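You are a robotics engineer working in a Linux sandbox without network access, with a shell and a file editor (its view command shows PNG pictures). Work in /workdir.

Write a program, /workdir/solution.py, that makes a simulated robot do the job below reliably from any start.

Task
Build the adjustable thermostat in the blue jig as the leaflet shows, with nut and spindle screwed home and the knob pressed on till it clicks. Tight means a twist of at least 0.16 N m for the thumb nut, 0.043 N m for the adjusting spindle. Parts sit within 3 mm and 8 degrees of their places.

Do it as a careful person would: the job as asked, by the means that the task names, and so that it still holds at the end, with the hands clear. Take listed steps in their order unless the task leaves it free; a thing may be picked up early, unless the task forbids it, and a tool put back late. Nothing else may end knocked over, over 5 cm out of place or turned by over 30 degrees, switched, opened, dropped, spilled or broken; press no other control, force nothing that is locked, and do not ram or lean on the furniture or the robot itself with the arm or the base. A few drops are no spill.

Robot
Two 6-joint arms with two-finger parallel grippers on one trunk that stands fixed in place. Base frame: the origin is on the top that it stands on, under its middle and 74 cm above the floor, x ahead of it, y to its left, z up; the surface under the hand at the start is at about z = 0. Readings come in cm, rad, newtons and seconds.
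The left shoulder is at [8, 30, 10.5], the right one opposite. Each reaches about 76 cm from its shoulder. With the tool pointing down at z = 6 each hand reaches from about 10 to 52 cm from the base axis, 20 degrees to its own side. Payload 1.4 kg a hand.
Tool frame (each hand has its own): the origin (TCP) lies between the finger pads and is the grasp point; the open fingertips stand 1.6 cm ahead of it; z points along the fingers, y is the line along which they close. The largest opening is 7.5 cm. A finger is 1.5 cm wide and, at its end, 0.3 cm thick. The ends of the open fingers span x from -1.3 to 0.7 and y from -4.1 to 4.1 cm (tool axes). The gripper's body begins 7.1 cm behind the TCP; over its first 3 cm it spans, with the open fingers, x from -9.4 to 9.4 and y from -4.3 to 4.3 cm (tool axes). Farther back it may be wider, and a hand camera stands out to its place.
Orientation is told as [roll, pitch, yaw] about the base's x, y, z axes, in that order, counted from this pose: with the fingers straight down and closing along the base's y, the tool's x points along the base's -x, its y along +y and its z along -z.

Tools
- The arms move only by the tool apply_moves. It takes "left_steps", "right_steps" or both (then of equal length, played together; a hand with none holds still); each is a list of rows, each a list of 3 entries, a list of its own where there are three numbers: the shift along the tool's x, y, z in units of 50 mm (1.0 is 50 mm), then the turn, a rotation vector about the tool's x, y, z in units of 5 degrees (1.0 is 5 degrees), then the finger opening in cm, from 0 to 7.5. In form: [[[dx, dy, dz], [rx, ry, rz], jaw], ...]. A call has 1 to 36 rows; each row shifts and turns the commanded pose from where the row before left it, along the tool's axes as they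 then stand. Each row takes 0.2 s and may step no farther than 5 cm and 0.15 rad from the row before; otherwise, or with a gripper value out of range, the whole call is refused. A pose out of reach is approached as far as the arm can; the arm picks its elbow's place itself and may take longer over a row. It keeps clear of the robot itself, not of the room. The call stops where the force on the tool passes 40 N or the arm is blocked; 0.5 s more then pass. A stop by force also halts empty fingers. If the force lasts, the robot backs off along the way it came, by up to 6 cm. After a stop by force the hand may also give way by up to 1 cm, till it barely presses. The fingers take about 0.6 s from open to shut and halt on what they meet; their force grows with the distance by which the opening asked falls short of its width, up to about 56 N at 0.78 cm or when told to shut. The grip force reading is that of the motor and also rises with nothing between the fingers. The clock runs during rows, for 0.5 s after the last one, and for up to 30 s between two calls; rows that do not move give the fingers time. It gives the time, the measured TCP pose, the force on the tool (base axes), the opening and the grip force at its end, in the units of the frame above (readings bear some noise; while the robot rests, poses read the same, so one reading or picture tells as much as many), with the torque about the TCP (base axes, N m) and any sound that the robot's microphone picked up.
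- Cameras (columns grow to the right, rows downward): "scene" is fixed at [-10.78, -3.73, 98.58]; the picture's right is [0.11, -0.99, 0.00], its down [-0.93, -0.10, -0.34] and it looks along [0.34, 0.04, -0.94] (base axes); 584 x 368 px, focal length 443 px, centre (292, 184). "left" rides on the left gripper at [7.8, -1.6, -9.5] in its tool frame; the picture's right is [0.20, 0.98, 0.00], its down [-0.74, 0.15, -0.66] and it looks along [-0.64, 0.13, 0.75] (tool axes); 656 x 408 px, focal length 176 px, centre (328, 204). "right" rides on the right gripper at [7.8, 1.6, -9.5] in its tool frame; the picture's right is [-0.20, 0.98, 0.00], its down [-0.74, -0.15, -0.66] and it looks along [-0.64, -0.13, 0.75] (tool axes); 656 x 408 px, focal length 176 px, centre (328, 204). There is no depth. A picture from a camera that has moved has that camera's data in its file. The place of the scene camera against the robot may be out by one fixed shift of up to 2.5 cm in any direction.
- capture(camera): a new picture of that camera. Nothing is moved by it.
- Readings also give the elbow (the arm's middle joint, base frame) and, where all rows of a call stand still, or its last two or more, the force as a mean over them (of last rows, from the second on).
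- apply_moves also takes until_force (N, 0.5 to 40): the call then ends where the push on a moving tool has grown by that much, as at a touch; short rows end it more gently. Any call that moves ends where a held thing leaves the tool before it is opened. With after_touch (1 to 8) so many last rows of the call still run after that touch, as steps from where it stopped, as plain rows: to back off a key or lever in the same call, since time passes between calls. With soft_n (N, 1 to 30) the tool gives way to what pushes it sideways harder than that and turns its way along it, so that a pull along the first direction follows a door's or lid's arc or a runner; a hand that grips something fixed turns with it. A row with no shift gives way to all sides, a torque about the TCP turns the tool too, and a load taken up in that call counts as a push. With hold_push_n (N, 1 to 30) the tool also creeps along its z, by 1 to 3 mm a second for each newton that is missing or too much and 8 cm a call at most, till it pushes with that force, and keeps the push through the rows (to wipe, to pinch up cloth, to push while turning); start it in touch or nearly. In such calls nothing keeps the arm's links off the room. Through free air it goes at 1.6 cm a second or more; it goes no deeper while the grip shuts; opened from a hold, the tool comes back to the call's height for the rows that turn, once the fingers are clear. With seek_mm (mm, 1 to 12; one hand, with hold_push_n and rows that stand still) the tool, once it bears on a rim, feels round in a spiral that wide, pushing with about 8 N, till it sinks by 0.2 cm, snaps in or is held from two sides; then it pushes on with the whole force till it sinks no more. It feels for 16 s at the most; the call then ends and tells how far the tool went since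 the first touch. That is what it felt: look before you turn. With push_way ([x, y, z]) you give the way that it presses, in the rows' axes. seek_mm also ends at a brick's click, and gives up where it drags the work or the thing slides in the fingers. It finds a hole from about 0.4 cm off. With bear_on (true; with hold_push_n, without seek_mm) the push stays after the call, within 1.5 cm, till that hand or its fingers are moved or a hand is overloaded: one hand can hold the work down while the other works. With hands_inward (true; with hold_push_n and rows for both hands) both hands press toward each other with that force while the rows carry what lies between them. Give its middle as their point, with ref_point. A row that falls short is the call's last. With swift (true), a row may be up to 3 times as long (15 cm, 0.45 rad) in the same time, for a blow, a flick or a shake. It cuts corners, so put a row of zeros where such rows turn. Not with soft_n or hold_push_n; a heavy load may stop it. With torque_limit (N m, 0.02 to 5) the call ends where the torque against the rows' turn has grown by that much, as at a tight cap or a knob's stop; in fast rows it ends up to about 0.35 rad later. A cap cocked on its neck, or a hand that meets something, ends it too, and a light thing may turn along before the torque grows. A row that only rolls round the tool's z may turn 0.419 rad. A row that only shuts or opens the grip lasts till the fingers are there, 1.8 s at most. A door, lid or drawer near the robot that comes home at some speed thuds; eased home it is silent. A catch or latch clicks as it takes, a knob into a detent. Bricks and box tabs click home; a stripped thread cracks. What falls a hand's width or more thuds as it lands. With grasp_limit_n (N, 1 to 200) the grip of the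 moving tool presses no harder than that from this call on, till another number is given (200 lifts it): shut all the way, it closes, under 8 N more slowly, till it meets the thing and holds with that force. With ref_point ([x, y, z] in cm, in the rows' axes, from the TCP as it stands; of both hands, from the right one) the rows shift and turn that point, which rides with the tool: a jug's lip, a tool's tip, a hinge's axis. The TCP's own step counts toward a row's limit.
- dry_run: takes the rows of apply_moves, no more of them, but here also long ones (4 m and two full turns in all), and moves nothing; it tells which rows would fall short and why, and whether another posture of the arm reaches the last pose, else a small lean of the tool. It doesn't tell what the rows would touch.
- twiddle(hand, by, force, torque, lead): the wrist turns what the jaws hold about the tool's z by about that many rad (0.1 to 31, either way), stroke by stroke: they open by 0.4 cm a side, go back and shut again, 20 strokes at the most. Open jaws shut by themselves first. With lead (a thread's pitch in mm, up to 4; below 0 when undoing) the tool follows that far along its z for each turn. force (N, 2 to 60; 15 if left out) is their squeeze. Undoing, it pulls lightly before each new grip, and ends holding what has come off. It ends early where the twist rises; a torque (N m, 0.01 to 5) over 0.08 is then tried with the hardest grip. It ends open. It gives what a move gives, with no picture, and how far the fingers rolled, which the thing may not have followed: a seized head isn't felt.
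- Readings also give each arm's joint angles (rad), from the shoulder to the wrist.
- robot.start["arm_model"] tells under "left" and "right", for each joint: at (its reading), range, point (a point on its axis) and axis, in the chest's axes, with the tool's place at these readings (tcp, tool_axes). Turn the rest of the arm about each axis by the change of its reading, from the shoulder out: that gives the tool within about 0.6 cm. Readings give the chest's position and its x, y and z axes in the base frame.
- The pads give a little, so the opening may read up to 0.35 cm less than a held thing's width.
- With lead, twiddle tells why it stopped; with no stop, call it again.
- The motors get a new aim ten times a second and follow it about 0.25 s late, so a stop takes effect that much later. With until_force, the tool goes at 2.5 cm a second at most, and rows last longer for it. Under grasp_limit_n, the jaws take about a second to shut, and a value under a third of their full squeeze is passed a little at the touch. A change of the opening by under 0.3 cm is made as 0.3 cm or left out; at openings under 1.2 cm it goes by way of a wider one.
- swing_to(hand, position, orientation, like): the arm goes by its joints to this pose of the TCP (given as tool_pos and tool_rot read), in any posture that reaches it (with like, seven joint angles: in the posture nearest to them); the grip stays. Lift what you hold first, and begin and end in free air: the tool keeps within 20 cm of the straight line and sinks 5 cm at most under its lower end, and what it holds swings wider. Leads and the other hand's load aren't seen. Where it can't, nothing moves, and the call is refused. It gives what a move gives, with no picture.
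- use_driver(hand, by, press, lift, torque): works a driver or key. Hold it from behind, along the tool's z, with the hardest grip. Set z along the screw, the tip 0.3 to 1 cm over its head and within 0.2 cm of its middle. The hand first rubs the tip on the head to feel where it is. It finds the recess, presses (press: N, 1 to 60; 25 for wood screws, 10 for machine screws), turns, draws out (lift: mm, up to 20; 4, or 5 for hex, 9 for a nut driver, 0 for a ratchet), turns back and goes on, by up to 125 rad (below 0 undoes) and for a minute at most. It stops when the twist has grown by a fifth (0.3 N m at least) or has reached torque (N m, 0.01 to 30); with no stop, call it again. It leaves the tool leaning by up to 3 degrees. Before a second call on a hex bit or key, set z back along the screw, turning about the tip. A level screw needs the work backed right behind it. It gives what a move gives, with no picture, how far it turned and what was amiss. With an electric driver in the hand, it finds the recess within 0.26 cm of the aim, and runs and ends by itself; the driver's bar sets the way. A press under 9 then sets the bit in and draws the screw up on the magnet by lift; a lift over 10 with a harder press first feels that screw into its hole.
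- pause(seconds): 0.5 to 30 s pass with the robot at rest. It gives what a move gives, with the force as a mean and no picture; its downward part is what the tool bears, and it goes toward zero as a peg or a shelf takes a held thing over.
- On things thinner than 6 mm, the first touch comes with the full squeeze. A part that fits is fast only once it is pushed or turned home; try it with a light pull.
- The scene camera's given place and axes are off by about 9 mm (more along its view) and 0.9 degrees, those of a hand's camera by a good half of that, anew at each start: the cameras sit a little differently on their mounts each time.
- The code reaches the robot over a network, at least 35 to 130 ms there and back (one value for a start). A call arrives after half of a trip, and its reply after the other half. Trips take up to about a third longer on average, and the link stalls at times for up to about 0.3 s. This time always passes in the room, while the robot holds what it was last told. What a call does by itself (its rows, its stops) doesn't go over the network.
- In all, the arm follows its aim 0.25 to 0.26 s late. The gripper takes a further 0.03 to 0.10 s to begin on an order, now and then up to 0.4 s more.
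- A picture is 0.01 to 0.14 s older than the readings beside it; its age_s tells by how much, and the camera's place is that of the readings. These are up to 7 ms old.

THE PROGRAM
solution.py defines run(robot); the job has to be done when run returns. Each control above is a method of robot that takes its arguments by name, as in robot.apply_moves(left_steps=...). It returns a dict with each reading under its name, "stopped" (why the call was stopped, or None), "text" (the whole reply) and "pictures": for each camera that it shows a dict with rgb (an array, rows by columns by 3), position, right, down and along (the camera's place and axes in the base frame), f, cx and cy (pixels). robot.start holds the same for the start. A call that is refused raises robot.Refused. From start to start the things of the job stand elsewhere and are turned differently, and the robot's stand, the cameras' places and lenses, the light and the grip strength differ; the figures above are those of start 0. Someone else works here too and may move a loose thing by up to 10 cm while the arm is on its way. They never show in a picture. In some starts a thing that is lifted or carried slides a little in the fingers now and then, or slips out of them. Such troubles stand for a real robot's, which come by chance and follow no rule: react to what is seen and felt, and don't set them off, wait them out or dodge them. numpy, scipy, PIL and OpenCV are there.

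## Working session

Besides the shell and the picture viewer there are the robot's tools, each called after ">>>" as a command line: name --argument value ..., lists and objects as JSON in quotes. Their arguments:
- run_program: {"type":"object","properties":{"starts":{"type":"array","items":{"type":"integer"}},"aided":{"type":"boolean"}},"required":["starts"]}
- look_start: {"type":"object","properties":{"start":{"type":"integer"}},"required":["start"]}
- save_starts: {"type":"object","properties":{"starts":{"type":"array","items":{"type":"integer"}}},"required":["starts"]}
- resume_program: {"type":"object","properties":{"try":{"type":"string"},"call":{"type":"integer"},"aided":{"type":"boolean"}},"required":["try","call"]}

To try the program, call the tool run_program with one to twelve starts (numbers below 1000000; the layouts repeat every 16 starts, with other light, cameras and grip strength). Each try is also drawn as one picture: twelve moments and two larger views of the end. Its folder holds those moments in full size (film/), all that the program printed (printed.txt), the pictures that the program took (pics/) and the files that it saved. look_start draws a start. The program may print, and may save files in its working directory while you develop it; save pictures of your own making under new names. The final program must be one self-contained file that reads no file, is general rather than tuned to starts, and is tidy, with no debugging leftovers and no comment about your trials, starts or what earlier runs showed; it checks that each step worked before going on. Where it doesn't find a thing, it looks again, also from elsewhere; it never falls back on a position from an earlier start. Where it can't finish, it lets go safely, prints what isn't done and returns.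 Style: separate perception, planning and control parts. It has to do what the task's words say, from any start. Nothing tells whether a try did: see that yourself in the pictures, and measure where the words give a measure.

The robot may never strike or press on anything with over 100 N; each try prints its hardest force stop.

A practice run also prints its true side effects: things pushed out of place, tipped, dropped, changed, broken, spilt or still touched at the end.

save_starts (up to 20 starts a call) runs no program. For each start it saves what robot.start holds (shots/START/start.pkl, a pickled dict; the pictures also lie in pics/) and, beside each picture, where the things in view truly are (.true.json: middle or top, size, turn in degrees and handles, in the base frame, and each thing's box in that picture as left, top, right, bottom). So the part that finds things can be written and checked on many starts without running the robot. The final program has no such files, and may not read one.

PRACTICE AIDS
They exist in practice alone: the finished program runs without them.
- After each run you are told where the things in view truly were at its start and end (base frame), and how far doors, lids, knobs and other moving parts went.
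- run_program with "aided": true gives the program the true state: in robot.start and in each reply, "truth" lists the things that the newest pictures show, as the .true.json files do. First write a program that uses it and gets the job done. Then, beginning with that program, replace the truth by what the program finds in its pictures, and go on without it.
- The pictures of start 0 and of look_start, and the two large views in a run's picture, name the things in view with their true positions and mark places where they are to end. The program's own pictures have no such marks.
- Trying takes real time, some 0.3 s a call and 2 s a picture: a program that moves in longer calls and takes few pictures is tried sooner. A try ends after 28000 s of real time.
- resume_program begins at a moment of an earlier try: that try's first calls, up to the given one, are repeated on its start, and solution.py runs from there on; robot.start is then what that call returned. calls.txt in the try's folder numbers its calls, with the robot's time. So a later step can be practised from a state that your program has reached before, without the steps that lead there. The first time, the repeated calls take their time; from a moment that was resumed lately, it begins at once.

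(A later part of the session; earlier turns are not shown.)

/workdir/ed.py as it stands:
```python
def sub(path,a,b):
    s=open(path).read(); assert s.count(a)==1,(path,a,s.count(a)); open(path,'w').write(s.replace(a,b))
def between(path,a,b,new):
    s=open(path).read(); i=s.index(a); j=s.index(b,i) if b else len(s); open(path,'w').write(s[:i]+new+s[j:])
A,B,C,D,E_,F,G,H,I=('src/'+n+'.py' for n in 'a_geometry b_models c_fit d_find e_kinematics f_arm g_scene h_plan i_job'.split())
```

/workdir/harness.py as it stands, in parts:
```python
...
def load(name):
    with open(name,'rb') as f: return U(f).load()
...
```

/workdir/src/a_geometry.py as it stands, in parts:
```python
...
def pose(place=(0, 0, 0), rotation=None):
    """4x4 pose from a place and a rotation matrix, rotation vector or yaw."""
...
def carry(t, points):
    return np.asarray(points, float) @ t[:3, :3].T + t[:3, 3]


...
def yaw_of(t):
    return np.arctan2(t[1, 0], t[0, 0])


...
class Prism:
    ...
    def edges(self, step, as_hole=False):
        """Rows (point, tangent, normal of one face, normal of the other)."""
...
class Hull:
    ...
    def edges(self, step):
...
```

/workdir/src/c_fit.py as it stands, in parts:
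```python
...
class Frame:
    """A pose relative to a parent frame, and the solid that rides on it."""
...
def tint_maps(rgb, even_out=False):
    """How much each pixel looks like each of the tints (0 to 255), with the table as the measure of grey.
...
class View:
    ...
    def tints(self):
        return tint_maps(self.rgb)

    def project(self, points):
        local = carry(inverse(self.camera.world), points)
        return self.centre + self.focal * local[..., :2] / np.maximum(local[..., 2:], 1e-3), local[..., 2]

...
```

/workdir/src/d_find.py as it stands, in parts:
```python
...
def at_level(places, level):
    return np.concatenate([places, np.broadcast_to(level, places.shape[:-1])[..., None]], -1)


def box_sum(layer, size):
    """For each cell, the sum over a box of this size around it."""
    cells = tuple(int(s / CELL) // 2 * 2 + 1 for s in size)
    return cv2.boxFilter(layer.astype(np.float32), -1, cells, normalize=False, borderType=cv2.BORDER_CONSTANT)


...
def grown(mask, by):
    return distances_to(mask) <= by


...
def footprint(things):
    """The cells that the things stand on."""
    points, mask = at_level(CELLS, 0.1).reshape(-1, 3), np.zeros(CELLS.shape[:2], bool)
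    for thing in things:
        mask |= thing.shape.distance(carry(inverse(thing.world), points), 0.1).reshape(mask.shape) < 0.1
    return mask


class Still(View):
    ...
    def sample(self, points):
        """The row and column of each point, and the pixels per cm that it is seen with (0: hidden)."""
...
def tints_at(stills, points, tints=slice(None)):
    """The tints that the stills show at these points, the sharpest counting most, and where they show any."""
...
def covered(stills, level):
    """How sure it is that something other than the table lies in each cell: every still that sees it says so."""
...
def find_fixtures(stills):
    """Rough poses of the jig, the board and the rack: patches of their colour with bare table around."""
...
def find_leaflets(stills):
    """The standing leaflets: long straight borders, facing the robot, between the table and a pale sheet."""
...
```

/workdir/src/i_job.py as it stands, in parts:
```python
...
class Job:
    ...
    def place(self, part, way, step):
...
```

>>> run_program --starts '[0,1,2,3,4,6,7,8]' --aided true

```text
start 0: the program ran to its end; ended at 337 s after 190 calls; force stops 0; side effects: none; picture: runs/020_start0/film.png
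truly, at the start (base frame, cm): thermostat bracket middle [39.5, 21.9, 2.1], turned 18.0 degrees; bimetal strip middle [25.4, 30.6, 1.8], turned -95.0 degrees; ceramic push pin middle [41.7, 2.5, 0.7], turned 40.0 degrees; ceramic spacer middle [31.2, -9.3, 1.9], turned -90.0 degrees; copper contact blade middle [30.6, 30.4, 1.6], turned -86.0 degrees; ceramic spacer middle [25.5, -8.9, 2.7], turned -93.0 degrees; brass contact blade middle [35.0, 31.1, 1.4], turned -91.0 degrees; ceramic spacer middle [25.5, -13.4, 2.7], turned -90.0 degrees; steel bridge middle [39.8, 31.7, 1.8], turned -88.0 degrees; washer middle [34.1, -5.9, 1.7], turned -85.0 degrees; red stop ring middle [30.3, -13.4, 2.6], turned -90.0 degrees; thumb nut middle [30.7, 19.0, 0.6], turned -135.0 degrees; adjusting spindle middle [37.9, 6.4, 0.9], turned 70.0 degrees; black knob middle [15.3, -11.0, 0.9], turned -88.0 degrees; stiff-lead thermostat middle [37.6, -31.2, 4.7], turned -84.0 degrees; stiff-lead thermostat middle [37.6, -37.3, 4.7], turned -103.0 degrees
truly, at the end (base frame, cm): thermostat bracket middle [39.5, 21.9, 2.1], turned 18.0 degrees; bimetal strip middle [25.4, 30.6, 1.8], turned -95.0 degrees; square ceramic tube middle [16.6, -17.5, 1.0], turned -41.0 degrees; ceramic spacer middle [31.2, -9.3, 1.9], turned -90.0 degrees; copper contact blade middle [30.6, 30.4, 1.6], turned -86.0 degrees; ceramic spacer middle [25.5, -8.9, 2.7], turned -93.0 degrees; brass contact blade middle [35.0, 31.1, 1.4], turned -91.0 degrees; ceramic spacer middle [25.5, -13.4, 2.7], turned -90.0 degrees; steel bridge middle [39.8, 31.7, 1.8], turned -88.0 degrees; red stop ring middle [30.3, -13.4, 2.6], turned -90.0 degrees; thumb nut middle [30.7, 19.0, 0.6], turned -135.0 degrees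; adjusting spindle middle [37.9, 6.4, 0.9], turned 70.0 degrees; black knob middle [15.3, -11.0, 0.9], turned -88.0 degrees; thermostat leaflet middle [57.0, 19.5, 13.3], turned -93.0 degrees; stiff-lead thermostat middle [37.6, -31.2, 4.7], turned -84.0 degrees; stiff-lead thermostat middle [37.6, -37.3, 4.7], turned -103.0 degrees
[73 73s] fixtures {'jig': array([27.73, 10.79]), 'board': array([31.8 , -9.22]), 'rack': array([32.13, 30.77])} [(array([ 48.38, -61.17]), np.float64(-92.0)), (array([48.18, 20.48]), np.float64(-96.0))]
[187 174s] survey 20
[190 177s] CHECKPOINT survey call 190

start 1: the program ran to its end; ended at 251 s after 144 calls; force stops 0; side effects: none; picture: runs/020_start1/film.png
truly, at the start (base frame, cm): thermostat bracket middle [16.3, 1.2, 2.1], turned -23.0 degrees; bimetal strip middle [26.1, 21.0, 1.8], turned -90.0 degrees; ceramic push pin middle [37.7, -7.9, 0.7], turned 139.0 degrees; square ceramic tube middle [35.8, 18.3, 1.5], turned 12.0 degrees; ceramic spacer middle [30.4, -18.6, 1.9], turned -62.0 degrees; copper contact blade middle [30.9, 22.1, 1.6], turned -90.0 degrees; ceramic spacer middle [25.5, -19.0, 2.7], turned -90.0 degrees; brass contact blade middle [34.2, 20.8, 1.4], turned -90.0 degrees; ceramic spacer middle [25.5, -23.4, 2.7], turned -90.0 degrees; steel bridge middle [38.6, 21.0, 1.8], turned -90.0 degrees; washer middle [35.6, -16.9, 1.7], turned -106.0 degrees; red stop ring middle [30.3, -23.4, 2.6], turned -90.0 degrees; thumb nut middle [43.2, 4.9, 0.6], turned 73.0 degrees; adjusting spindle middle [32.9, -32.9, 0.9], turned 58.0 degrees; black knob middle [42.4, -31.6, 0.9], turned 43.0 degrees; stiff-lead thermostat middle [37.6, -41.2, 4.7], turned -84.0 degrees
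truly, at the end (base frame, cm): thermostat bracket middle [16.3, 1.2, 2.1], turned -23.0 degrees; bimetal strip middle [26.1, 21.0, 1.8], turned -90.0 degrees; square ceramic tube middle [35.8, 18.3, 1.5], turned 12.0 degrees; ceramic spacer middle [30.4, -18.6, 1.9], turned -62.0 degrees; copper contact blade middle [30.9, 22.1, 1.6], turned -90.0 degrees; ceramic spacer middle [25.5, -19.0, 2.7], turned -90.0 degrees; brass contact blade middle [34.2, 20.8, 1.4], turned -90.0 degrees; ceramic spacer middle [25.5, -23.4, 2.7], turned -90.0 degrees; steel bridge middle [38.6, 21.0, 1.8], turned -90.0 degrees; washer middle [35.6, -16.9, 1.7], turned -106.0 degrees; red stop ring middle [30.3, -23.4, 2.6], turned -90.0 degrees; thumb nut middle [43.2, 4.9, 0.6], turned 73.0 degrees; adjusting spindle middle [32.9, -32.9, 0.9], turned 58.0 degrees; black knob middle [42.4, -31.6, 0.9], turned 43.0 degrees; thermostat leaflet middle [62.5, -3.9, 13.3], turned -90.0 degrees
[73 67s] fixtures {'jig': array([28.31,  1.65]), 'board': array([ 31.47, -18.56]), 'rack': array([32.26, 21.88])} [(array([ 47.79, -69.84]), np.float64(-91.0))]
[144 128s] Traceback (most recent call last):
  File "solution.py", line 18, in run
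    b=job.survey(area,6.0,(18,27)); log('survey',len(b),loud=True)
  File "/workdir/src/i_job.py", line 115, in survey
    arm.glide(route)
    ~~~~~~~~~^^^^^^^
  File "/workdir/src/f_arm.py", line 184, in glide
    self._send([*commands, commands[-1], postures[-1] - SAG])
    ~~~~~~~~~~^^^^^^^^^^^^^^^^^^^^^^^^^^^^^^^^^^^^^^^^^^^^^^^
  File "/workdir/src/f_arm.py", line 157, in _send
    raise Setback(f"the {self.side} arm was stopped: {reply['stopped'] or 'out of reach'}")
f_arm.Setback: the right arm was stopped: out of reach

start 2: the program ran to its end; ended at 387 s after 211 calls; force stops 0; side effects: none; picture: runs/020_start2/film.png
truly, at the start (base frame, cm): thermostat bracket middle [12.1, 0.4, 2.1], turned 0.0 degrees; bimetal strip middle [20.4, 25.8, 1.8], turned -90.0 degrees; ceramic push pin middle [37.1, 17.5, 0.7], turned -155.0 degrees; square ceramic tube middle [23.5, 16.0, 1.0], turned -2.0 degrees; ceramic spacer middle [20.5, -9.6, 2.7], turned -90.0 degrees; copper contact blade middle [25.0, 25.7, 1.6], turned -85.0 degrees; ceramic spacer middle [20.5, -14.0, 2.7], turned -90.0 degrees; brass contact blade middle [30.4, 25.8, 1.4], turned -93.0 degrees; ceramic spacer middle [28.2, -14.1, 1.9], turned -73.0 degrees; steel bridge middle [34.5, 25.4, 1.8], turned -92.0 degrees; washer middle [24.2, -10.8, 1.7], turned -98.0 degrees; red stop ring middle [25.3, -18.4, 2.6], turned -90.0 degrees; adjusting spindle middle [37.2, -16.3, 0.9], turned 143.0 degrees; black knob middle [31.4, 4.2, 0.9], turned -24.0 degrees; stiff-lead thermostat middle [32.6, -36.2, 4.7], turned -84.0 degrees; stiff-lead thermostat middle [32.6, -42.3, 4.7], turned -103.0 degrees
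truly, at the end (base frame, cm): thermostat bracket middle [12.1, 0.4, 2.1], turned 0.0 degrees; bimetal strip middle [20.4, 25.8, 1.8], turned -90.0 degrees; square ceramic tube middle [23.5, 16.0, 1.0], turned -2.0 degrees; ceramic spacer middle [20.5, -9.6, 2.7], turned -90.0 degrees; copper contact blade middle [25.0, 25.7, 1.6], turned -85.0 degrees; ceramic spacer middle [20.5, -14.0, 2.7], turned -90.0 degrees; brass contact blade middle [30.4, 25.8, 1.4], turned -93.0 degrees; ceramic spacer middle [28.2, -14.1, 1.9], turned -73.0 degrees; steel bridge middle [34.5, 25.4, 1.8], turned -92.0 degrees; washer middle [24.2, -10.8, 1.7], turned -98.0 degrees; red stop ring middle [25.3, -18.4, 2.6], turned -90.0 degrees; thumb nut middle [28.9, -24.8, 0.6], turned -112.0 degrees; adjusting spindle middle [37.2, -16.3, 0.9], turned 143.0 degrees; black knob middle [31.4, 4.2, 0.9], turned -24.0 degrees; stiff-lead thermostat middle [32.6, -36.2, 4.7], turned -84.0 degrees; thermostat leaflet middle [56.3, 12.8, 13.3], turned -99.0 degrees
[74 70s] fixtures {'jig': array([22.62,  5.96]), 'board': array([ 26.29, -13.91]), 'rack': array([27.24, 25.81])} [(array([ 43.57, -65.12]), np.float64(-90.0))]
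[208 194s] survey 23
[211 197s] CHECKPOINT survey call 211

start 3: the program ran to its end; ended at 316 s after 182 calls; force stops 0; side effects: none; picture: runs/020_start3/film.png
truly, at the start (base frame, cm): thermostat bracket middle [41.6, -24.5, 2.1], turned -58.0 degrees; bimetal strip middle [20.9, 25.6, 1.8], turned -88.0 degrees; ceramic spacer middle [20.5, -9.6, 2.7], turned -90.0 degrees; copper contact blade middle [24.6, 26.8, 1.6], turned -86.0 degrees; ceramic spacer middle [27.2, -14.2, 1.9], turned -75.0 degrees; brass contact blade middle [28.2, 26.5, 1.4], turned -90.0 degrees; ceramic spacer middle [20.5, -18.4, 2.7], turned -90.0 degrees; steel bridge middle [34.3, 25.9, 1.8], turned -85.0 degrees; washer middle [25.3, -9.6, 2.5], turned -90.0 degrees; red stop ring middle [25.3, -18.4, 2.6], turned -90.0 degrees; thumb nut middle [14.4, -24.2, 0.6], turned 17.0 degrees; adjusting spindle middle [32.3, 15.4, 0.9], turned 85.0 degrees; black knob middle [9.4, 13.3, 0.9], turned 143.0 degrees; stiff-lead thermostat middle [32.6, -36.2, 4.7], turned -84.0 degrees; stiff-lead thermostat middle [32.6, -42.3, 4.7], turned -103.0 degrees; stiff-lead thermostat middle [26.4, -36.1, 4.7], turned -77.0 degrees
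truly, at the end (base frame, cm): thermostat bracket middle [41.6, -24.5, 2.1], turned -58.0 degrees; bimetal strip middle [20.9, 25.6, 1.8], turned -88.0 degrees; square ceramic tube middle [16.5, 0.5, 1.0], turned 48.0 degrees; ceramic spacer middle [20.5, -9.6, 2.7], turned -90.0 degrees; copper contact blade middle [24.6, 26.8, 1.6], turned -86.0 degrees; ceramic spacer middle [27.2, -14.2, 1.9], turned -75.0 degrees; brass contact blade middle [28.2, 26.5, 1.4], turned -90.0 degrees; ceramic spacer middle [20.5, -18.4, 2.7], turned -90.0 degrees; steel bridge middle [34.3, 25.9, 1.8], turned -85.0 degrees; washer middle [25.3, -9.6, 2.5], turned -90.0 degrees; red stop ring middle [25.3, -18.4, 2.6], turned -90.0 degrees; thumb nut middle [14.4, -24.2, 0.6], turned 17.0 degrees; adjusting spindle middle [32.3, 15.4, 0.9], turned 85.0 degrees; black knob middle [9.4, 13.3, 0.9], turned 143.0 degrees; stiff-lead thermostat middle [32.6, -36.2, 4.7], turned -84.0 degrees; stiff-lead thermostat middle [32.6, -42.3, 4.7], turned -103.0 degrees
[72 69s] fixtures {'jig': array([22.33,  6.19]), 'board': array([ 26.14, -13.67]), 'rack': array([26.95, 26.07])} [(array([ 43.57, -65.62]), np.float64(-90.0)), (array([39.8 ,  3.98]), np.float64(-85.0))]
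[179 162s] survey 18
[182 165s] CHECKPOINT survey call 182

start 4: the program ran to its end; ended at 176 s after 99 calls; force stops 0; side effects: none; picture: runs/020_start4/film.png
truly, at the start (base frame, cm): thermostat bracket middle [9.9, 12.4, 2.1], turned 90.0 degrees; bimetal strip middle [20.4, 30.8, 1.8], turned -90.0 degrees; square ceramic tube middle [28.0, -19.0, 1.0], turned 158.0 degrees; ceramic spacer middle [20.5, -4.6, 2.7], turned -90.0 degrees; copper contact blade middle [24.5, 30.1, 1.6], turned -90.0 degrees; ceramic spacer middle [27.5, -8.2, 1.9], turned -105.0 degrees; brass contact blade middle [29.2, 30.7, 1.4], turned -99.0 degrees; ceramic spacer middle [20.5, -13.4, 2.7], turned -90.0 degrees; steel bridge middle [34.5, 31.4, 1.8], turned -81.0 degrees; washer middle [25.3, -4.6, 2.5], turned -90.0 degrees; red stop ring middle [25.3, -13.4, 2.6], turned -90.0 degrees; thumb nut middle [31.0, 4.5, 0.6], turned 163.0 degrees; adjusting spindle middle [32.0, 17.4, 0.9], turned 108.0 degrees; black knob middle [39.0, -20.9, 0.9], turned -50.0 degrees; stiff-lead thermostat middle [32.6, -31.2, 4.7], turned -84.0 degrees; stiff-lead thermostat middle [32.6, -37.3, 4.7], turned -103.0 degrees
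truly, at the end (base frame, cm): thermostat bracket middle [9.9, 12.4, 2.1], turned 90.0 degrees; bimetal strip middle [20.4, 30.8, 1.8], turned -90.0 degrees; square ceramic tube middle [28.0, -19.0, 1.0], turned 158.0 degrees; ceramic spacer middle [20.5, -4.6, 2.7], turned -90.0 degrees; copper contact blade middle [24.5, 30.1, 1.6], turned -90.0 degrees; ceramic spacer middle [27.5, -8.2, 1.9], turned -105.0 degrees; brass contact blade middle [29.2, 30.7, 1.4], turned -99.0 degrees; ceramic spacer middle [20.5, -13.4, 2.7], turned -90.0 degrees; steel bridge middle [34.5, 31.4, 1.8], turned -81.0 degrees; washer middle [25.3, -4.6, 2.5], turned -90.0 degrees; red stop ring middle [25.3, -13.4, 2.6], turned -90.0 degrees; thumb nut middle [31.0, 4.5, 0.6], turned 163.0 degrees; adjusting spindle middle [32.0, 17.4, 0.9], turned 108.0 degrees; black knob middle [39.0, -20.9, 0.9], turned -50.0 degrees; stiff-lead thermostat middle [32.6, -31.2, 4.7], turned -84.0 degrees; stiff-lead thermostat middle [32.6, -37.3, 4.7], turned -103.0 degrees
[74 71s] fixtures {'jig': array([22.33, 11.27]), 'board': array([26.2 , -8.73]), 'rack': array([26.94, 31.21])} [(array([ 43.03, -60.13]), np.float64(-90.0)), (array([42.2 , 11.82]), np.float64(-102.0))]
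[99 94s] Traceback (most recent call last):
  File "solution.py", line 18, in run
    b=job.survey(area,6.0,(18,27)); log('survey',len(b),loud=True)
  File "/workdir/src/i_job.py", line 115, in survey
    arm.glide(route)
    ~~~~~~~~~^^^^^^^
  File "/workdir/src/f_arm.py", line 184, in glide
    self._send([*commands, commands[-1], postures[-1] - SAG])
    ~~~~~~~~~~^^^^^^^^^^^^^^^^^^^^^^^^^^^^^^^^^^^^^^^^^^^^^^^
  File "/workdir/src/f_arm.py", line 157, in _send
    raise Setback(f"the {self.side} arm was stopped: {reply['stopped'] or 'out of reach'}")
f_arm.Setback: the left arm was stopped: out of reach

start 6: the program ran to its end; ended at 346 s after 201 calls; force stops 0; side effects: none; picture: runs/020_start6/film.png
truly, at the start (base frame, cm): thermostat bracket middle [41.9, -8.8, 2.1], turned -61.0 degrees; bimetal strip middle [25.4, 20.8, 1.8], turned -90.0 degrees; ceramic spacer middle [30.4, -18.5, 1.9], turned -98.0 degrees; copper contact blade middle [29.1, 20.5, 1.6], turned -95.0 degrees; ceramic spacer middle [25.5, -19.0, 2.7], turned -90.0 degrees; brass contact blade middle [34.2, 20.8, 1.4], turned -90.0 degrees; ceramic spacer middle [34.4, -22.9, 1.9], turned -93.0 degrees; steel bridge middle [38.9, 21.6, 1.8], turned -101.0 degrees; washer middle [33.8, -18.5, 1.7], turned -90.0 degrees; red stop ring middle [30.3, -23.4, 2.6], turned -90.0 degrees; thumb nut middle [44.7, -0.7, 0.6], turned 144.0 degrees; adjusting spindle middle [18.7, 11.2, 0.9], turned -52.0 degrees; black knob middle [33.3, -5.9, 0.9], turned 63.0 degrees; stiff-lead thermostat middle [37.6, -41.2, 4.7], turned -84.0 degrees; stiff-lead thermostat middle [31.4, -41.1, 4.7], turned -77.0 degrees; stiff-lead thermostat middle [37.6, -47.3, 4.7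], turned -103.0 degrees
truly, at the end (base frame, cm): thermostat bracket middle [41.9, -8.8, 2.1], turned -61.0 degrees; bimetal strip middle [25.4, 20.8, 1.8], turned -90.0 degrees; ceramic push pin middle [19.8, -11.2, 0.7], turned 30.0 degrees; square ceramic tube middle [16.9, -16.3, 1.0], turned 91.0 degrees; ceramic spacer middle [30.4, -18.5, 1.9], turned -98.0 degrees; copper contact blade middle [29.1, 20.5, 1.6], turned -95.0 degrees; ceramic spacer middle [25.5, -19.0, 2.7], turned -90.0 degrees; brass contact blade middle [34.2, 20.8, 1.4], turned -90.0 degrees; ceramic spacer middle [34.4, -22.9, 1.9], turned -93.0 degrees; steel bridge middle [38.9, 21.6, 1.8], turned -101.0 degrees; red stop ring middle [30.3, -23.4, 2.6], turned -90.0 degrees; thumb nut middle [44.7, -0.7, 0.6], turned 144.0 degrees; adjusting spindle middle [18.7, 11.2, 0.9], turned -52.0 degrees; black knob middle [33.3, -5.9, 0.9], turned 63.0 degrees; stiff-lead thermostat middle [37.6, -41.2, 4.7], turned -84.0 degrees; thermostat leaflet middle [60.0, 5.8, 13.3], turned -93.0 degrees
[70 72s] fixtures {'jig': array([26.67,  1.02]), 'board': array([ 30.7 , -18.97]), 'rack': array([31.09, 21.09])} [(array([ 48.12, -70.58]), np.float64(-90.0))]
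[197 179s] survey 24
[201 183s] CHECKPOINT survey call 201

start 7: the program ran to its end; ended at 342 s after 197 calls; force stops 0; side effects: none; picture: runs/020_start7/film.png
truly, at the start (base frame, cm): thermostat bracket middle [11.8, 5.9, 2.1], turned -4.0 degrees; bimetal strip middle [19.5, 20.5, 1.8], turned -84.0 degrees; ceramic push pin middle [37.0, 1.1, 0.7], turned -6.0 degrees; square ceramic tube middle [33.6, 14.5, 1.0], turned -137.0 degrees; ceramic spacer middle [20.5, -14.6, 2.7], turned -90.0 degrees; copper contact blade middle [23.2, 19.8, 1.6], turned -91.0 degrees; ceramic spacer middle [29.3, -22.0, 1.9], turned -92.0 degrees; brass contact blade middle [28.6, 21.5, 1.4], turned -90.0 degrees; ceramic spacer middle [23.7, -18.7, 1.9], turned -119.0 degrees; steel bridge middle [34.2, 22.0, 1.8], turned -86.0 degrees; washer middle [30.6, -16.8, 1.7], turned -107.0 degrees; red stop ring middle [25.3, -23.4, 2.6], turned -90.0 degrees; thumb nut middle [40.6, -19.8, 0.6], turned -171.0 degrees; adjusting spindle middle [16.5, -24.5, 0.9], turned 51.0 degrees; black knob middle [19.8, -32.4, 0.9], turned -50.0 degrees; stiff-lead thermostat middle [32.6, -41.2, 4.7], turned -84.0 degrees
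truly, at the end (base frame, cm): thermostat bracket middle [11.8, 5.9, 2.1], turned -4.0 degrees; bimetal strip middle [19.5, 20.5, 1.8], turned -84.0 degrees; ceramic push pin middle [37.0, 1.1, 0.7], turned -6.0 degrees; square ceramic tube middle [33.6, 14.5, 1.0], turned -137.0 degrees; ceramic spacer middle [20.5, -14.6, 2.7], turned -90.0 degrees; copper contact blade middle [23.2, 19.8, 1.6], turned -91.0 degrees; ceramic spacer middle [29.3, -22.0, 1.9], turned -92.0 degrees; brass contact blade middle [28.6, 21.5, 1.4], turned -90.0 degrees; ceramic spacer middle [23.7, -18.7, 1.9], turned -119.0 degrees; steel bridge middle [34.2, 22.0, 1.8], turned -86.0 degrees; washer middle [30.6, -16.8, 1.7], turned -107.0 degrees; red stop ring middle [25.3, -23.4, 2.6], turned -90.0 degrees; thumb nut middle [40.6, -19.8, 0.6], turned -171.0 degrees; adjusting spindle middle [16.5, -24.5, 0.9], turned 51.0 degrees; black knob middle [19.8, -32.4, 0.9], turned -50.0 degrees; stiff-lead thermostat middle [32.6, -41.2, 4.7], turned -84.0 degrees
[74 70s] fixtures {'jig': array([23.16,  1.38]), 'board': array([ 27.3 , -18.69]), 'rack': array([27.42, 21.52])} [(array([ 45.11, -70.11]), np.float64(-90.0)), (array([47.38,  3.4 ]), np.float64(-86.0))]
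[194 179s] survey 22
[197 182s] CHECKPOINT survey call 197

start 8: the program ran to its end; ended at 344 s after 200 calls; force stops 0; side effects: none; picture: runs/020_start8/film.png
truly, at the start (base frame, cm): thermostat bracket middle [37.3, -7.5, 2.1], turned 107.0 degrees; bimetal strip middle [19.3, 25.6, 1.8], turned -87.0 degrees; ceramic spacer middle [25.8, -14.2, 1.9], turned -109.0 degrees; copper contact blade middle [24.5, 25.5, 1.6], turned -92.0 degrees; ceramic spacer middle [20.5, -14.0, 2.7], turned -90.0 degrees; brass contact blade middle [29.2, 25.8, 1.4], turned -90.0 degrees; ceramic spacer middle [20.5, -18.4, 2.7], turned -90.0 degrees; steel bridge middle [34.0, 25.2, 1.8], turned -94.0 degrees; red stop ring middle [25.3, -18.4, 2.6], turned -90.0 degrees; thumb nut middle [11.4, 14.1, 0.6], turned -165.0 degrees; adjusting spindle middle [29.2, 11.3, 0.9], turned 179.0 degrees; black knob middle [35.9, 2.7, 0.9], turned 101.0 degrees; stiff-lead thermostat middle [32.6, -36.2, 4.7], turned -84.0 degrees; stiff-lead thermostat middle [32.6, -42.3, 4.7], turned -103.0 degrees; stiff-lead thermostat middle [26.4, -36.1, 4.7], turned -77.0 degrees; stiff-lead thermostat middle [26.4, -42.4, 4.7], turned -97.0 degrees
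truly, at the end (base frame, cm): thermostat bracket middle [37.3, -7.5, 2.1], turned 107.0 degrees; bimetal strip middle [19.3, 25.6, 1.8], turned -87.0 degrees; square ceramic tube middle [16.2, -19.4, 1.0], turned 45.0 degrees; ceramic spacer middle [25.8, -14.2, 1.9], turned -109.0 degrees; copper contact blade middle [24.5, 25.5, 1.6], turned -92.0 degrees; ceramic spacer middle [20.5, -14.0, 2.7], turned -90.0 degrees; brass contact blade middle [29.2, 25.8, 1.4], turned -90.0 degrees; ceramic spacer middle [20.5, -18.4, 2.7], turned -90.0 degrees; steel bridge middle [34.0, 25.2, 1.8], turned -94.0 degrees; washer middle [24.3, -10.5, 1.7], turned -79.0 degrees; red stop ring middle [25.3, -18.4, 2.6], turned -90.0 degrees; thumb nut middle [11.4, 14.1, 0.6], turned -165.0 degrees; adjusting spindle middle [29.2, 11.3, 0.9], turned 179.0 degrees; black knob middle [35.9, 2.7, 0.9], turned 101.0 degrees; stiff-lead thermostat middle [32.6, -36.2, 4.7], turned -84.0 degrees; stiff-lead thermostat middle [32.6, -42.3, 4.7], turned -103.0 degrees
[73 69s] fixtures {'jig': array([22.59,  5.96]), 'board': array([ 26.52, -14.02]), 'rack': array([27.17, 25.9 ])} [(array([ 43.57, -65.62]), np.float64(-90.0)), (array([46.26,  4.99]), np.float64(-82.0))]
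[197 178s] survey 22
[200 181s] CHECKPOINT survey call 200
```

```bash
cd /workdir && tail -n 14 runs/020_start1/log.txt | head -5 | cut -c1-330; tail -n 14 runs/020_start4/log.txt | head -5| cut -c1-330; tail -3 runs/020_start1/calls.txt | cut -c1-600; grep -h objection runs/020_start*/log.txt | cut -c1-260 | head -8; cat > t5.py <<'E'
from harness import *
def revive(ss):
    for s in ss: s.tints=tint_maps(s.rgb,True)
    return ss
if __name__=='__main__':
  ims=[]
  for k in sys.argv[1:]:
    a,b=load(f'runs/020_start{k}/first.pkl'); b=revive(b)
    filled,seen=covered(b,0.); pale=filled*np.minimum(tints_at(b,at_level(CELLS,0.),PALE)[0]*1.5,1)
    ims.append(cv2.resize(np.dstack([pale*255,filled*200,seen*80.]).astype('u1')[::-1,::-1],None,fx=2,fy=2,interpolation=0))
  cv2.imwrite('v/p.png',np.vstack([np.hstack(ims[i:i+2]) for i in range(0,len(ims),2)]))
E
python3 t5.py 1 2 6 7
```

```text
[142 126s] viewpoint right 1.1s [ -0.04 -24.75   1.  ] [-4.92 -6.84 21.05]
[144 128s] Traceback (most recent call last):
  File "solution.py", line 18, in run
    b=job.survey(area,6.0,(18,27)); log('survey',len(b),loud=True)
  File "/workdir/src/i_job.py", line 115, in survey
[96 90s] viewpoint left 2.2s [ 1.42 24.15  1.  ] [-1.52 -6.7  23.07]
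[99 94s] Traceback (most recent call last):
  File "solution.py", line 18, in run
    b=job.survey(area,6.0,(18,27)); log('survey',len(b),loud=True)
  File "/workdir/src/i_job.py", line 115, in survey
142 244.0 s dry_run
143 249.8 s apply_moves
144 250.7 s swing_to
[101 96s] objection 1 left hand would fall short: row 1 (row 1: the arm would meet the robot's body; short by 16.7 cm and 0.681 rad; another posture of the arm reaches the last pose)
[124 117s] objection 1 left hand would fall short: row 1 (row 1: joint 4 at its end (1 is at the shoulder); short by 24.4 cm and 1.152 rad; another posture of the arm reaches the last pose)
[172 158s] objection 1 left hand would fall short: row 1 (row 1: joint 6 at its end (1 is at the shoulder); short by 24.0 cm and 1.379 rad; another posture of the arm reaches the last pose)
[100 90s] objection 1 left hand would fall short: row 1 (row 1: joint 6 at its end (1 is at the shoulder); short by 25.6 cm and 1.972 rad; another posture of the arm reaches the last pose)
[111 102s] objection 1 left hand would fall short: row 1 (row 1: the arm would meet the robot's body; short by 34.6 cm and 1.693 rad; another posture of the arm reaches the last pose)
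[140 125s] objection 1 right hand would fall short: row 1 (row 1: joint 4 at its end (1 is at the shoulder); short by 26.0 cm and 1.03 rad; another posture of the arm reaches the last pose)
[141 125s] objection 24 right hand would fall short: row 10 (row 10: the arm can't take that pose from this posture; short by 2.2 cm and 0.105 rad; another posture of the arm reaches the last pose)
[110 102s] objection 1 left hand would fall short: row 1 (row 1: the arm would meet the robot's body; short by 13.4 cm and 1.588 rad; another posture of the arm reaches the last pose)
```

View /workdir/v/p.png

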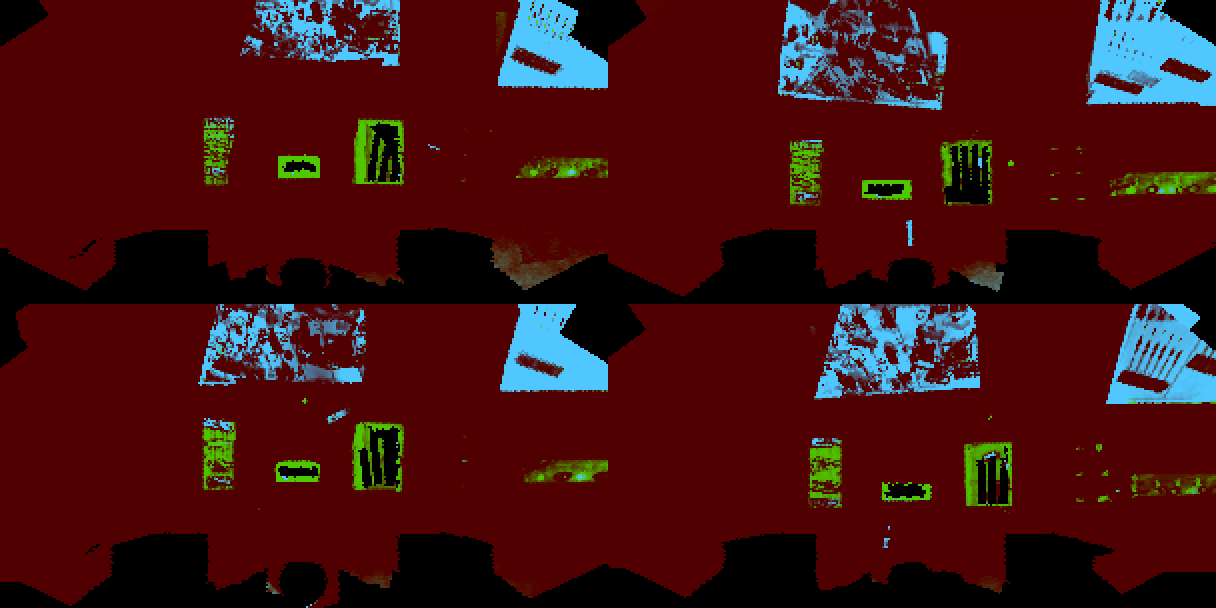

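```bash
cd /workdir && cat > /tmp/e.py <<'E'
from ed import *
between(D,"def find_leaflets","def find_strangers",'''def find_leaflets(stills):
    """The standing leaflets: long straight borders, facing the robot, between the table and a pale sheet."""
    pale, count = np.zeros((2, *CELLS.shape[:2]))
    for still in stills:
        pixel, sharpness = still.sample(at_level(CELLS, 0.0))
        pale, count = pale + (sharpness > 2) * still.tints[(*pixel, PALE)] / 255, count + (sharpness > 2)
    pale, seen = pale / np.maximum(count, 1), count > 0
    width, leaflets = SHAPES["leaflet"].box[1, 0] * 2, []
    along, across = np.arange(-90, 90, CELL), np.arange(20, 80, CELL)

    def turned(layer, yaw):
        """The layer in the axes of a leaflet with this yaw: rows lead away from the robot."""
        places = carry(pose(rotation=yaw), at_level(np.stack(np.meshgrid(along, across), -1), 0.0))
        return cv2.remap(layer.astype(np.float32), np.float32((places[..., :2] - CELLS[0, 0])[..., ::-1] / CELL), None,
                         cv2.INTER_LINEAR)
    while len(leaflets) < 3:
        best = (0.15,)
        for yaw in SQUARE_ON + np.radians(np.arange(-70, 71, 1.5)):
            sheet, table, known = (box_sum(turned(layer, yaw), (0, 2.5)) / 5 for layer in (pale, seen - pale, seen))
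            border = np.roll(sheet, -3, 0) * np.roll(table, 3, 0)
            score = box_sum(1.3 * border - 0.3 * np.roll(known, -3, 0), (width - 1, 0)) * CELL / width
            row, column = np.unravel_index(score.argmax(), score.shape)
            best = max(best, (score[row, column], yaw, along[column], across[row]))
        if len(best) == 1:
            break
        print(round(best[0],2),end=' ')
        leaflets.append(Frame(pose(rotation=best[1]) @ pose((*best[2:], 0)), None, SHAPES["leaflet"], "leaflet"))
        pale, seen = (layer * ~grown(footprint(leaflets), 3.0) for layer in (pale, seen))
    return leaflets


''')
E
PYTHONPATH=. python3 /tmp/e.py; cat > /tmp/t.py <<'E'
from t5 import *
for k in '0 1 2 3 4 6 7 8'.split():
    a,b=load(f'runs/020_start{k}/first.pkl'); b=revive(b)
    print(k,[(carry(l.world,[0,9.65,0])[:2],int(np.degrees(yaw_of(l.world)))) for l in find_leaflets(b)])
E
PYTHONPATH=. python3 /tmp/t.py; cat > /tmp/t.py <<'E'
from t5 import *
for k in '0 2 3 6 7 8'.split():
    a,b,job,truth=load(f'runs/020_start{k}/stills.pkl')
    print(k,[(t['name'],t['centre'],t['size'],t['yaw']) for t in truth.values() if t['name'] not in NAMES], sorted(set(NAMES.values())-{NAMES.get(t['name']) for t in truth.values()}))
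    print([ (s.camera.place).round().astype(int).tolist() for s in b] if k=='2' else '')
E
PYTHONPATH=. python3 /tmp/t.py
```

```text
Traceback (most recent call last):
  File "/tmp/t.py", line 1, in <module>
    from t5 import *
  File "/workdir/t5.py", line 1, in <module>
    from harness import *
  File "/workdir/harness.py", line 4, in <module>
    import i_job
  File "/workdir/src/i_job.py", line 1, in <module>
    from h_plan import *
  File "/workdir/src/h_plan.py", line 1, in <module>
    from g_scene import *
  File "/workdir/src/g_scene.py", line 1, in <module>
    from f_arm import *
  File "/workdir/src/f_arm.py", line 1, in <module>
    from e_kinematics import *
  File "/workdir/src/e_kinematics.py", line 1, in <module>
    from c_fit import *
  File "/workdir/src/c_fit.py", line 1, in <module>
    from b_models import *
  File "/workdir/src/b_models.py", line 1, in <module>
    from a_geometry import *
  File "/workdir/src/a_geometry.py", line 12, in <module>
    import cv2
ModuleNotFoundError: No module named 'cv2'
Traceback (most recent call last):
  File "/tmp/t.py", line 1, in <module>
    from t5 import *
  File "/workdir/t5.py", line 1, in <module>
    from harness import *
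  File "/workdir/harness.py", line 4, in <module>
    import i_job
  File "/workdir/src/i_job.py", line 1, in <module>
    from h_plan import *
  File "/workdir/src/h_plan.py", line 1, in <module>
    from g_scene import *
  File "/workdir/src/g_scene.py", line 1, in <module>
    from f_arm import *
  File "/workdir/src/f_arm.py", line 1, in <module>
    from e_kinematics import *
  File "/workdir/src/e_kinematics.py", line 1, in <module>
    from c_fit import *
  File "/workdir/src/c_fit.py", line 1, in <module>
    from b_models import *
  File "/workdir/src/b_models.py", line 1, in <module>
    from a_geometry import *
  File "/workdir/src/a_geometry.py", line 12, in <module>
    import cv2
ModuleNotFoundError: No module named 'cv2'
```

```bash
cd /workdir && printf '#!/bin/bash\ncd /workdir; PYTHONPATH=/workdir:$PYTHONPATH exec python3 "$@"\n' > py && chmod +x py && ./py - <<'E'
from t5 import *
for k in '0 1 2 3 4 6 7 8'.split():
    a,b=load(f'runs/020_start{k}/first.pkl'); b=revive(b)
    print(k,[(carry(l.world,[0,9.65,0])[:2],int(np.degrees(yaw_of(l.world)))) for l in find_leaflets(b)])
E
./py /tmp/t.py
```

```text
0.75 0.66 0 [(array([ 57.6 , -60.51]), -91), (array([57.12, 19.06]), -94)]
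0.61 0.54 1 [(array([63.1, -3.6]), -91), (array([ 57.26, -69.5 ]), -89)]
0.67 0.53 2 [(array([ 53.22, -64.54]), -89), (array([53.14, 12.32]), -94)]
0.74 0.73 3 [(array([ 53.22, -65.04]), -89), (array([48.92,  4.78]), -85)]
0.84 0.83 4 [(array([ 52.68, -60.04]), -89), (array([51.66,  9.9 ]), -101)]
0.63 0.61 6 [(array([59.11,  5.02]), -89), (array([ 57.77, -70.5 ]), -89)]
0.67 0.49 7 [(array([57.01,  3.99]), -86), (array([ 54.76, -70.02]), -89)]
0.72 0.68 8 [(array([ 53.22, -65.54]), -89), (array([55.85,  5.86]), -83)]
0 [('stiff-lead thermostat', [37.6, -37.3, 4.7], [3.0, 1.8, 9.4], -103.0), ('thermostat leaflet', [57.0, 19.5, 13.3], [42.0, 19.3, 26.5], -93.0), ('sleeving leaflet', [57.9, -60.0, 13.3], [42.0, 19.3, 26.5], -90.0)] []

2 [('stiff-lead thermostat', [32.6, -36.2, 4.7], [3.0, 1.8, 9.4], -84.0), ('thermostat leaflet', [56.3, 12.8, 13.3], [42.0, 19.3, 26.5], -99.0), ('sleeving leaflet', [52.9, -65.0, 13.3], [42.0, 19.3, 26.5], -90.0)] []
[[22, 20, 19], [12, 16, 23], [22, 1, 19], [45, 21, 22], [16, 4, 18], [39, -1, 20], [15, 30, 23], [7, 16, 19], [31, 6, 19], [11, -4, 24], [-2, 22, 22], [26, -24, 19], [-3, -22, 23], [16, -40, 23], [27, 1, 19], [23, -25, 19], [42, -25, 18], [10, -8, 22], [21, -31, 21], [16, -22, 17], [15, -39, 21], [20, 5, 20], [11, 2, 26]]
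3 [('stiff-lead thermostat', [32.6, -42.3, 4.7], [3.0, 1.8, 9.4], -103.0), ('thermostat leaflet', [49.4, 4.2, 13.3], [42.0, 19.3, 26.5], -86.0), ('sleeving leaflet', [52.9, -65.0, 13.3], [42.0, 19.3, 26.5], -90.0)] []

6 [('stiff-lead thermostat', [31.4, -41.1, 4.7], [3.0, 1.8, 9.4], -77.0), ('thermostat leaflet', [60.0, 5.8, 13.3], [42.0, 19.3, 26.5], -93.0)] []

7 [('stiff-lead thermostat', [32.6, -41.2, 4.7], [3.0, 1.8, 9.4], -84.0), ('thermostat leaflet', [56.1, 3.9, 13.3], [42.0, 19.3, 26.5], -86.0)] []

8 [('stiff-lead thermostat', [32.6, -42.3, 4.7], [3.0, 1.8, 9.4], -103.0), ('thermostat leaflet', [55.7, 6.1, 13.3], [42.0, 19.3, 26.5], -83.0), ('sleeving leaflet', [52.9, -65.0, 13.3], [42.0, 19.3, 26.5], -90.0)] []
```

```bash
cd /workdir && ./py - <<'E'
from t5 import *
a,b,job,truth=load(f'runs/020_start2/stills.pkl'); a=revive(a)
l=[x for x in find_leaflets(a) if x.place[1]>-40][0]
T=pose((56.3,12.8,0),np.radians(-99))@pose((0,-9.65,0))
ims=[]
for s in [a[0],a[1],a[4],b[3]]:
    im=s.rgb[:,:,::-1].astype('u1').copy()
    for W,c in ((l.world,(0,0,255)),(T,(0,255,0))):
        p,d=s.project(carry(W,l.shape.edges[:,:3]))
        for q in p[d>1]: cv2.circle(im,tuple(int(x) for x in np.clip(q,-999,9999)),2,c,-1)
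    ims.append(im[::-1,::-1])
cv2.imwrite('v/p.png',np.vstack([np.hstack(ims[i:i+2]) for i in (0,2)]))
E
```

```text
0.67 0.53 
```

View /workdir/v/p.png

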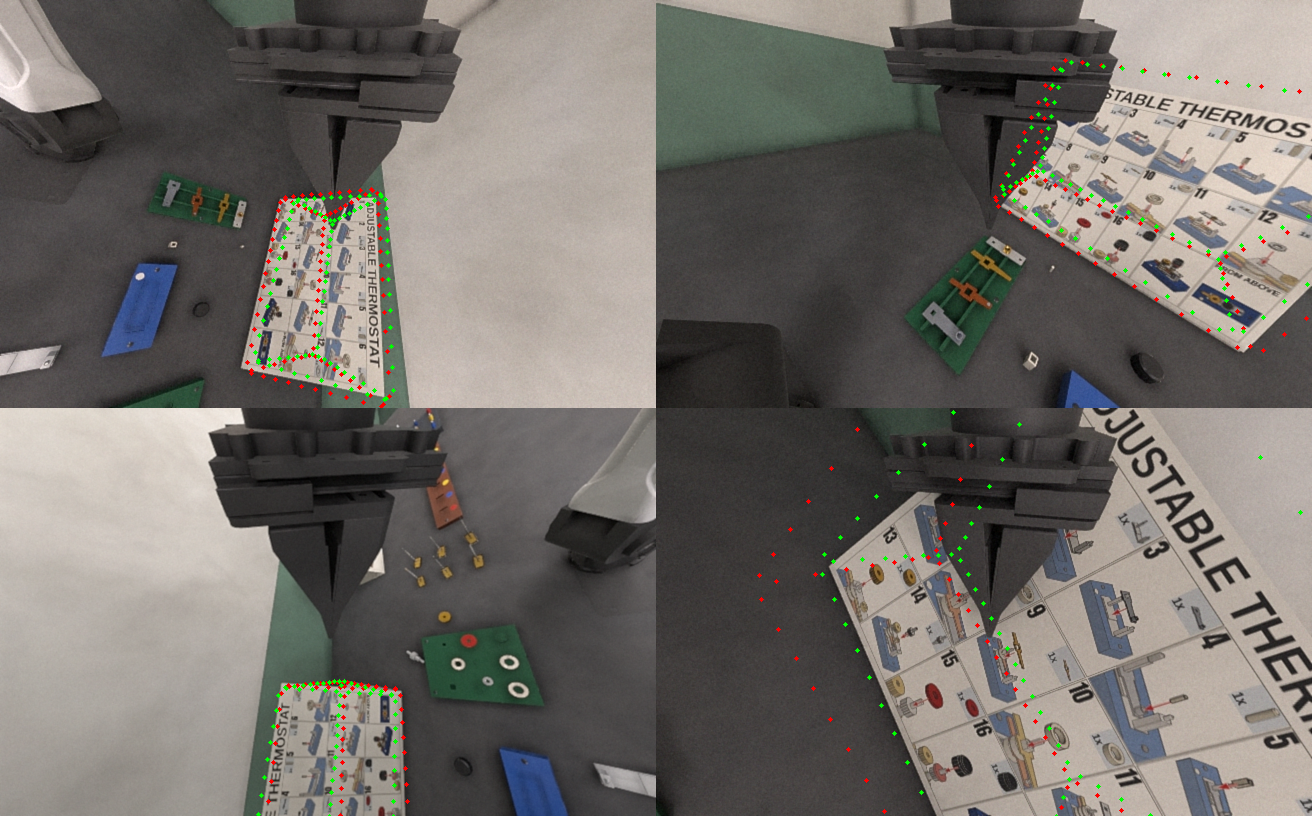

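```bash
cd /workdir && for k in 2 6 1; do grep look runs/020_start$k/log.txt | head -14 | cut -c1-150; echo; done; ./py - <<'E'
from t5 import *
for k in '0 1 2 3 4 6 7 8'.split():
    a,b=load(f'runs/020_start{k}/first.pkl'); a=revive(a)
    print(k,{n:w[:2,3] for n,w in find_fixtures(a).items()})
E
```

```text
[49 41s]   look1 jig=0.99/269 board=0.69/84 rack=0.85/261 l[4.2 -5.3 -3.8|16 -12 27]
[52 44s]   look2 jig=0.84/62 rack=0.76/432 l[-5.0 -1.1 6.2|-11 15 17]
[55 47s]   look3 jig=0.90/128 board=0.75/145 rack=0.69/331 l[-0.1 -1.4 0.2|-6 -7 5]
[58 51s]   look4  l[0.0 0.0 0.0|0 0 0]
[63 56s]   look5 board=0.95/301 r[8.1 1.0 -13.4|-38 33 -63]
[66 59s]   look6 board=0.90/248 r[1.2 0.6 3.7|-6 1 -10]
[69 62s]   look7 board=0.90/263 r[0.3 0.7 0.3|-0 -10 6]
[72 65s]   look8  r[0.0 0.0 0.0|0 0 0]
[79 74s]   look9 rack=0.79/423 l[0.4 -0.3 -0.1|9 -2 20]
[84 79s]   look10 jig=0.91/129 board=0.57/70 rack=0.70/187 l[2.8 0.1 -3.3|1 3 -3]
[89 84s]   look11 jig=1.00/105 board=0.77/117 rack=0.59/148 l[-0.3 -3.0 -4.3|4 -14 -10]
[94 88s]   look12  l[0.0 0.0 0.0|0 0 0]
[99 92s]   look13 jig=0.97/127 board=0.60/252 l[0.3 0.5 3.5|-19 4 2]
[104 96s]   look14  l[0.0 0.0 0.0|0 0 0]

[47 41s]   look1 board=1.00/19 rack=0.94/255 l[-2.5 3.1 7.5|-28 -8 -5]
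[50 44s]   look2 jig=0.90/145 board=1.00/19 rack=0.94/247 l[1.8 1.6 -5.0|-17 3 -5]
[53 48s]   look3 jig=0.99/98 rack=0.92/193 l[0.4 -1.8 0.0|-4 -2 -4]
[56 52s]   look4  l[0.0 0.0 0.0|0 0 0]
[60 57s]   look5 board=0.93/198 r[-1.2 -6.8 -5.9|-6 -11 -42]
[63 60s]   look6 jig=0.99/156 board=0.93/269 rack=0.96/26 r[4.1 0.7 0.5|11 10 -52]
[66 64s]   look7 board=0.86/195 r[-1.6 0.5 -0.4|-1 -8 -0]
[69 67s]   look8  r[0.0 0.0 0.0|0 0 0]
[75 76s]   look9 jig=0.96/109 rack=0.91/330 l[-1.8 0.1 0.4|-2 -4 6]
[80 80s]   look10 jig=0.96/53 board=0.88/65 rack=0.83/148 l[-1.0 1.0 1.0|-10 3 -4]
[85 85s]   look11 rack=0.90/123 l[-2.1 -1.0 -2.0|1 -3 -1]
[90 89s]   look12 rack=0.90/178 l[0.8 -0.3 -0.9|3 3 1]
[95 93s]   look13 jig=1.00/290 board=0.95/188 l[0.7 0.2 0.5|-3 2 7]
[100 97s]   look14 jig=0.91/136 board=0.89/45 rack=0.96/243 l[0.2 -0.2 -0.4|-0 2 2]

[49 40s]   look1 board=0.67/6 rack=0.93/275 l[3.9 -2.6 -13.9|44 11 29]
[52 43s]   look2 jig=1.00/162 board=0.37/49 rack=0.94/253 l[4.1 1.2 5.4|-8 3 50]
[55 46s]   look3 jig=0.95/94 rack=0.87/211 l[-2.0 0.3 -0.4|-2 -1 5]
[58 50s]   look4  l[0.0 0.0 0.0|0 0 0]
[62 54s]   look5 board=0.93/233 rack=0.88/26 r[6.0 0.8 -12.5|-26 25 32]
[65 57s]   look6 jig=0.29/134 board=0.81/259 rack=0.28/18 r[-3.3 -2.0 6.5|-43 22 -8]
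[68 60s]   look7 board=0.94/198 r[-1.0 2.7 -1.1|7 3 2]
[71 64s]   look8  r[0.0 0.0 0.0|0 0 0]
[78 71s]   look9 jig=1.00/60 rack=0.93/345 l[-4.3 -4.7 5.0|-1 26 8]
[83 76s]   look10 jig=0.94/65 board=0.56/73 rack=0.87/133 l[-3.9 1.4 1.7|-11 -7 7]
[88 80s]   look11 rack=0.93/90 l[-5.2 -0.4 -3.4|-2 -12 11]
[93 84s]   look12 jig=1.00/279 board=0.31/243 l[-2.4 -0.3 -3.2|4 -6 3]
[99 89s]   look13 jig=0.99/126 board=0.74/94 rack=0.90/324 l[-1.5 -1.8 0.5|5 14 13]
[105 96s]   look14 jig=0.85/72 board=0.00/5 rack=0.92/237 l[-0.9 -0.1 0.9|-9 1 4]

0 {'jig': array([27., 11.]), 'board': array([ 31., -10.]), 'rack': array([30.5, 31.5])}
1 {'jig': array([27., -1.]), 'board': array([ 30.5, -20.5]), 'rack': array([30.5, 21.5])}
2 {'jig': array([22.,  6.]), 'board': array([ 26., -15.]), 'rack': array([25.5, 25.5])}
3 {'jig': array([22.,  6.]), 'board': array([ 26.5, -14. ]), 'rack': array([25.5, 26. ])}
4 {'jig': array([22.5, 10.5]), 'board': array([27., -9.]), 'rack': array([26., 31.])}
6 {'jig': array([28.5,  1. ]), 'board': array([ 32., -19.]), 'rack': array([32.5, 20.5])}
7 {'jig': array([22.,  2.]), 'board': array([ 24. , -20.5]), 'rack': array([26. , 21.5])}
8 {'jig': array([22.5,  6. ]), 'board': array([ 26.5, -14.5]), 'rack': array([26.5, 26. ])}
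```

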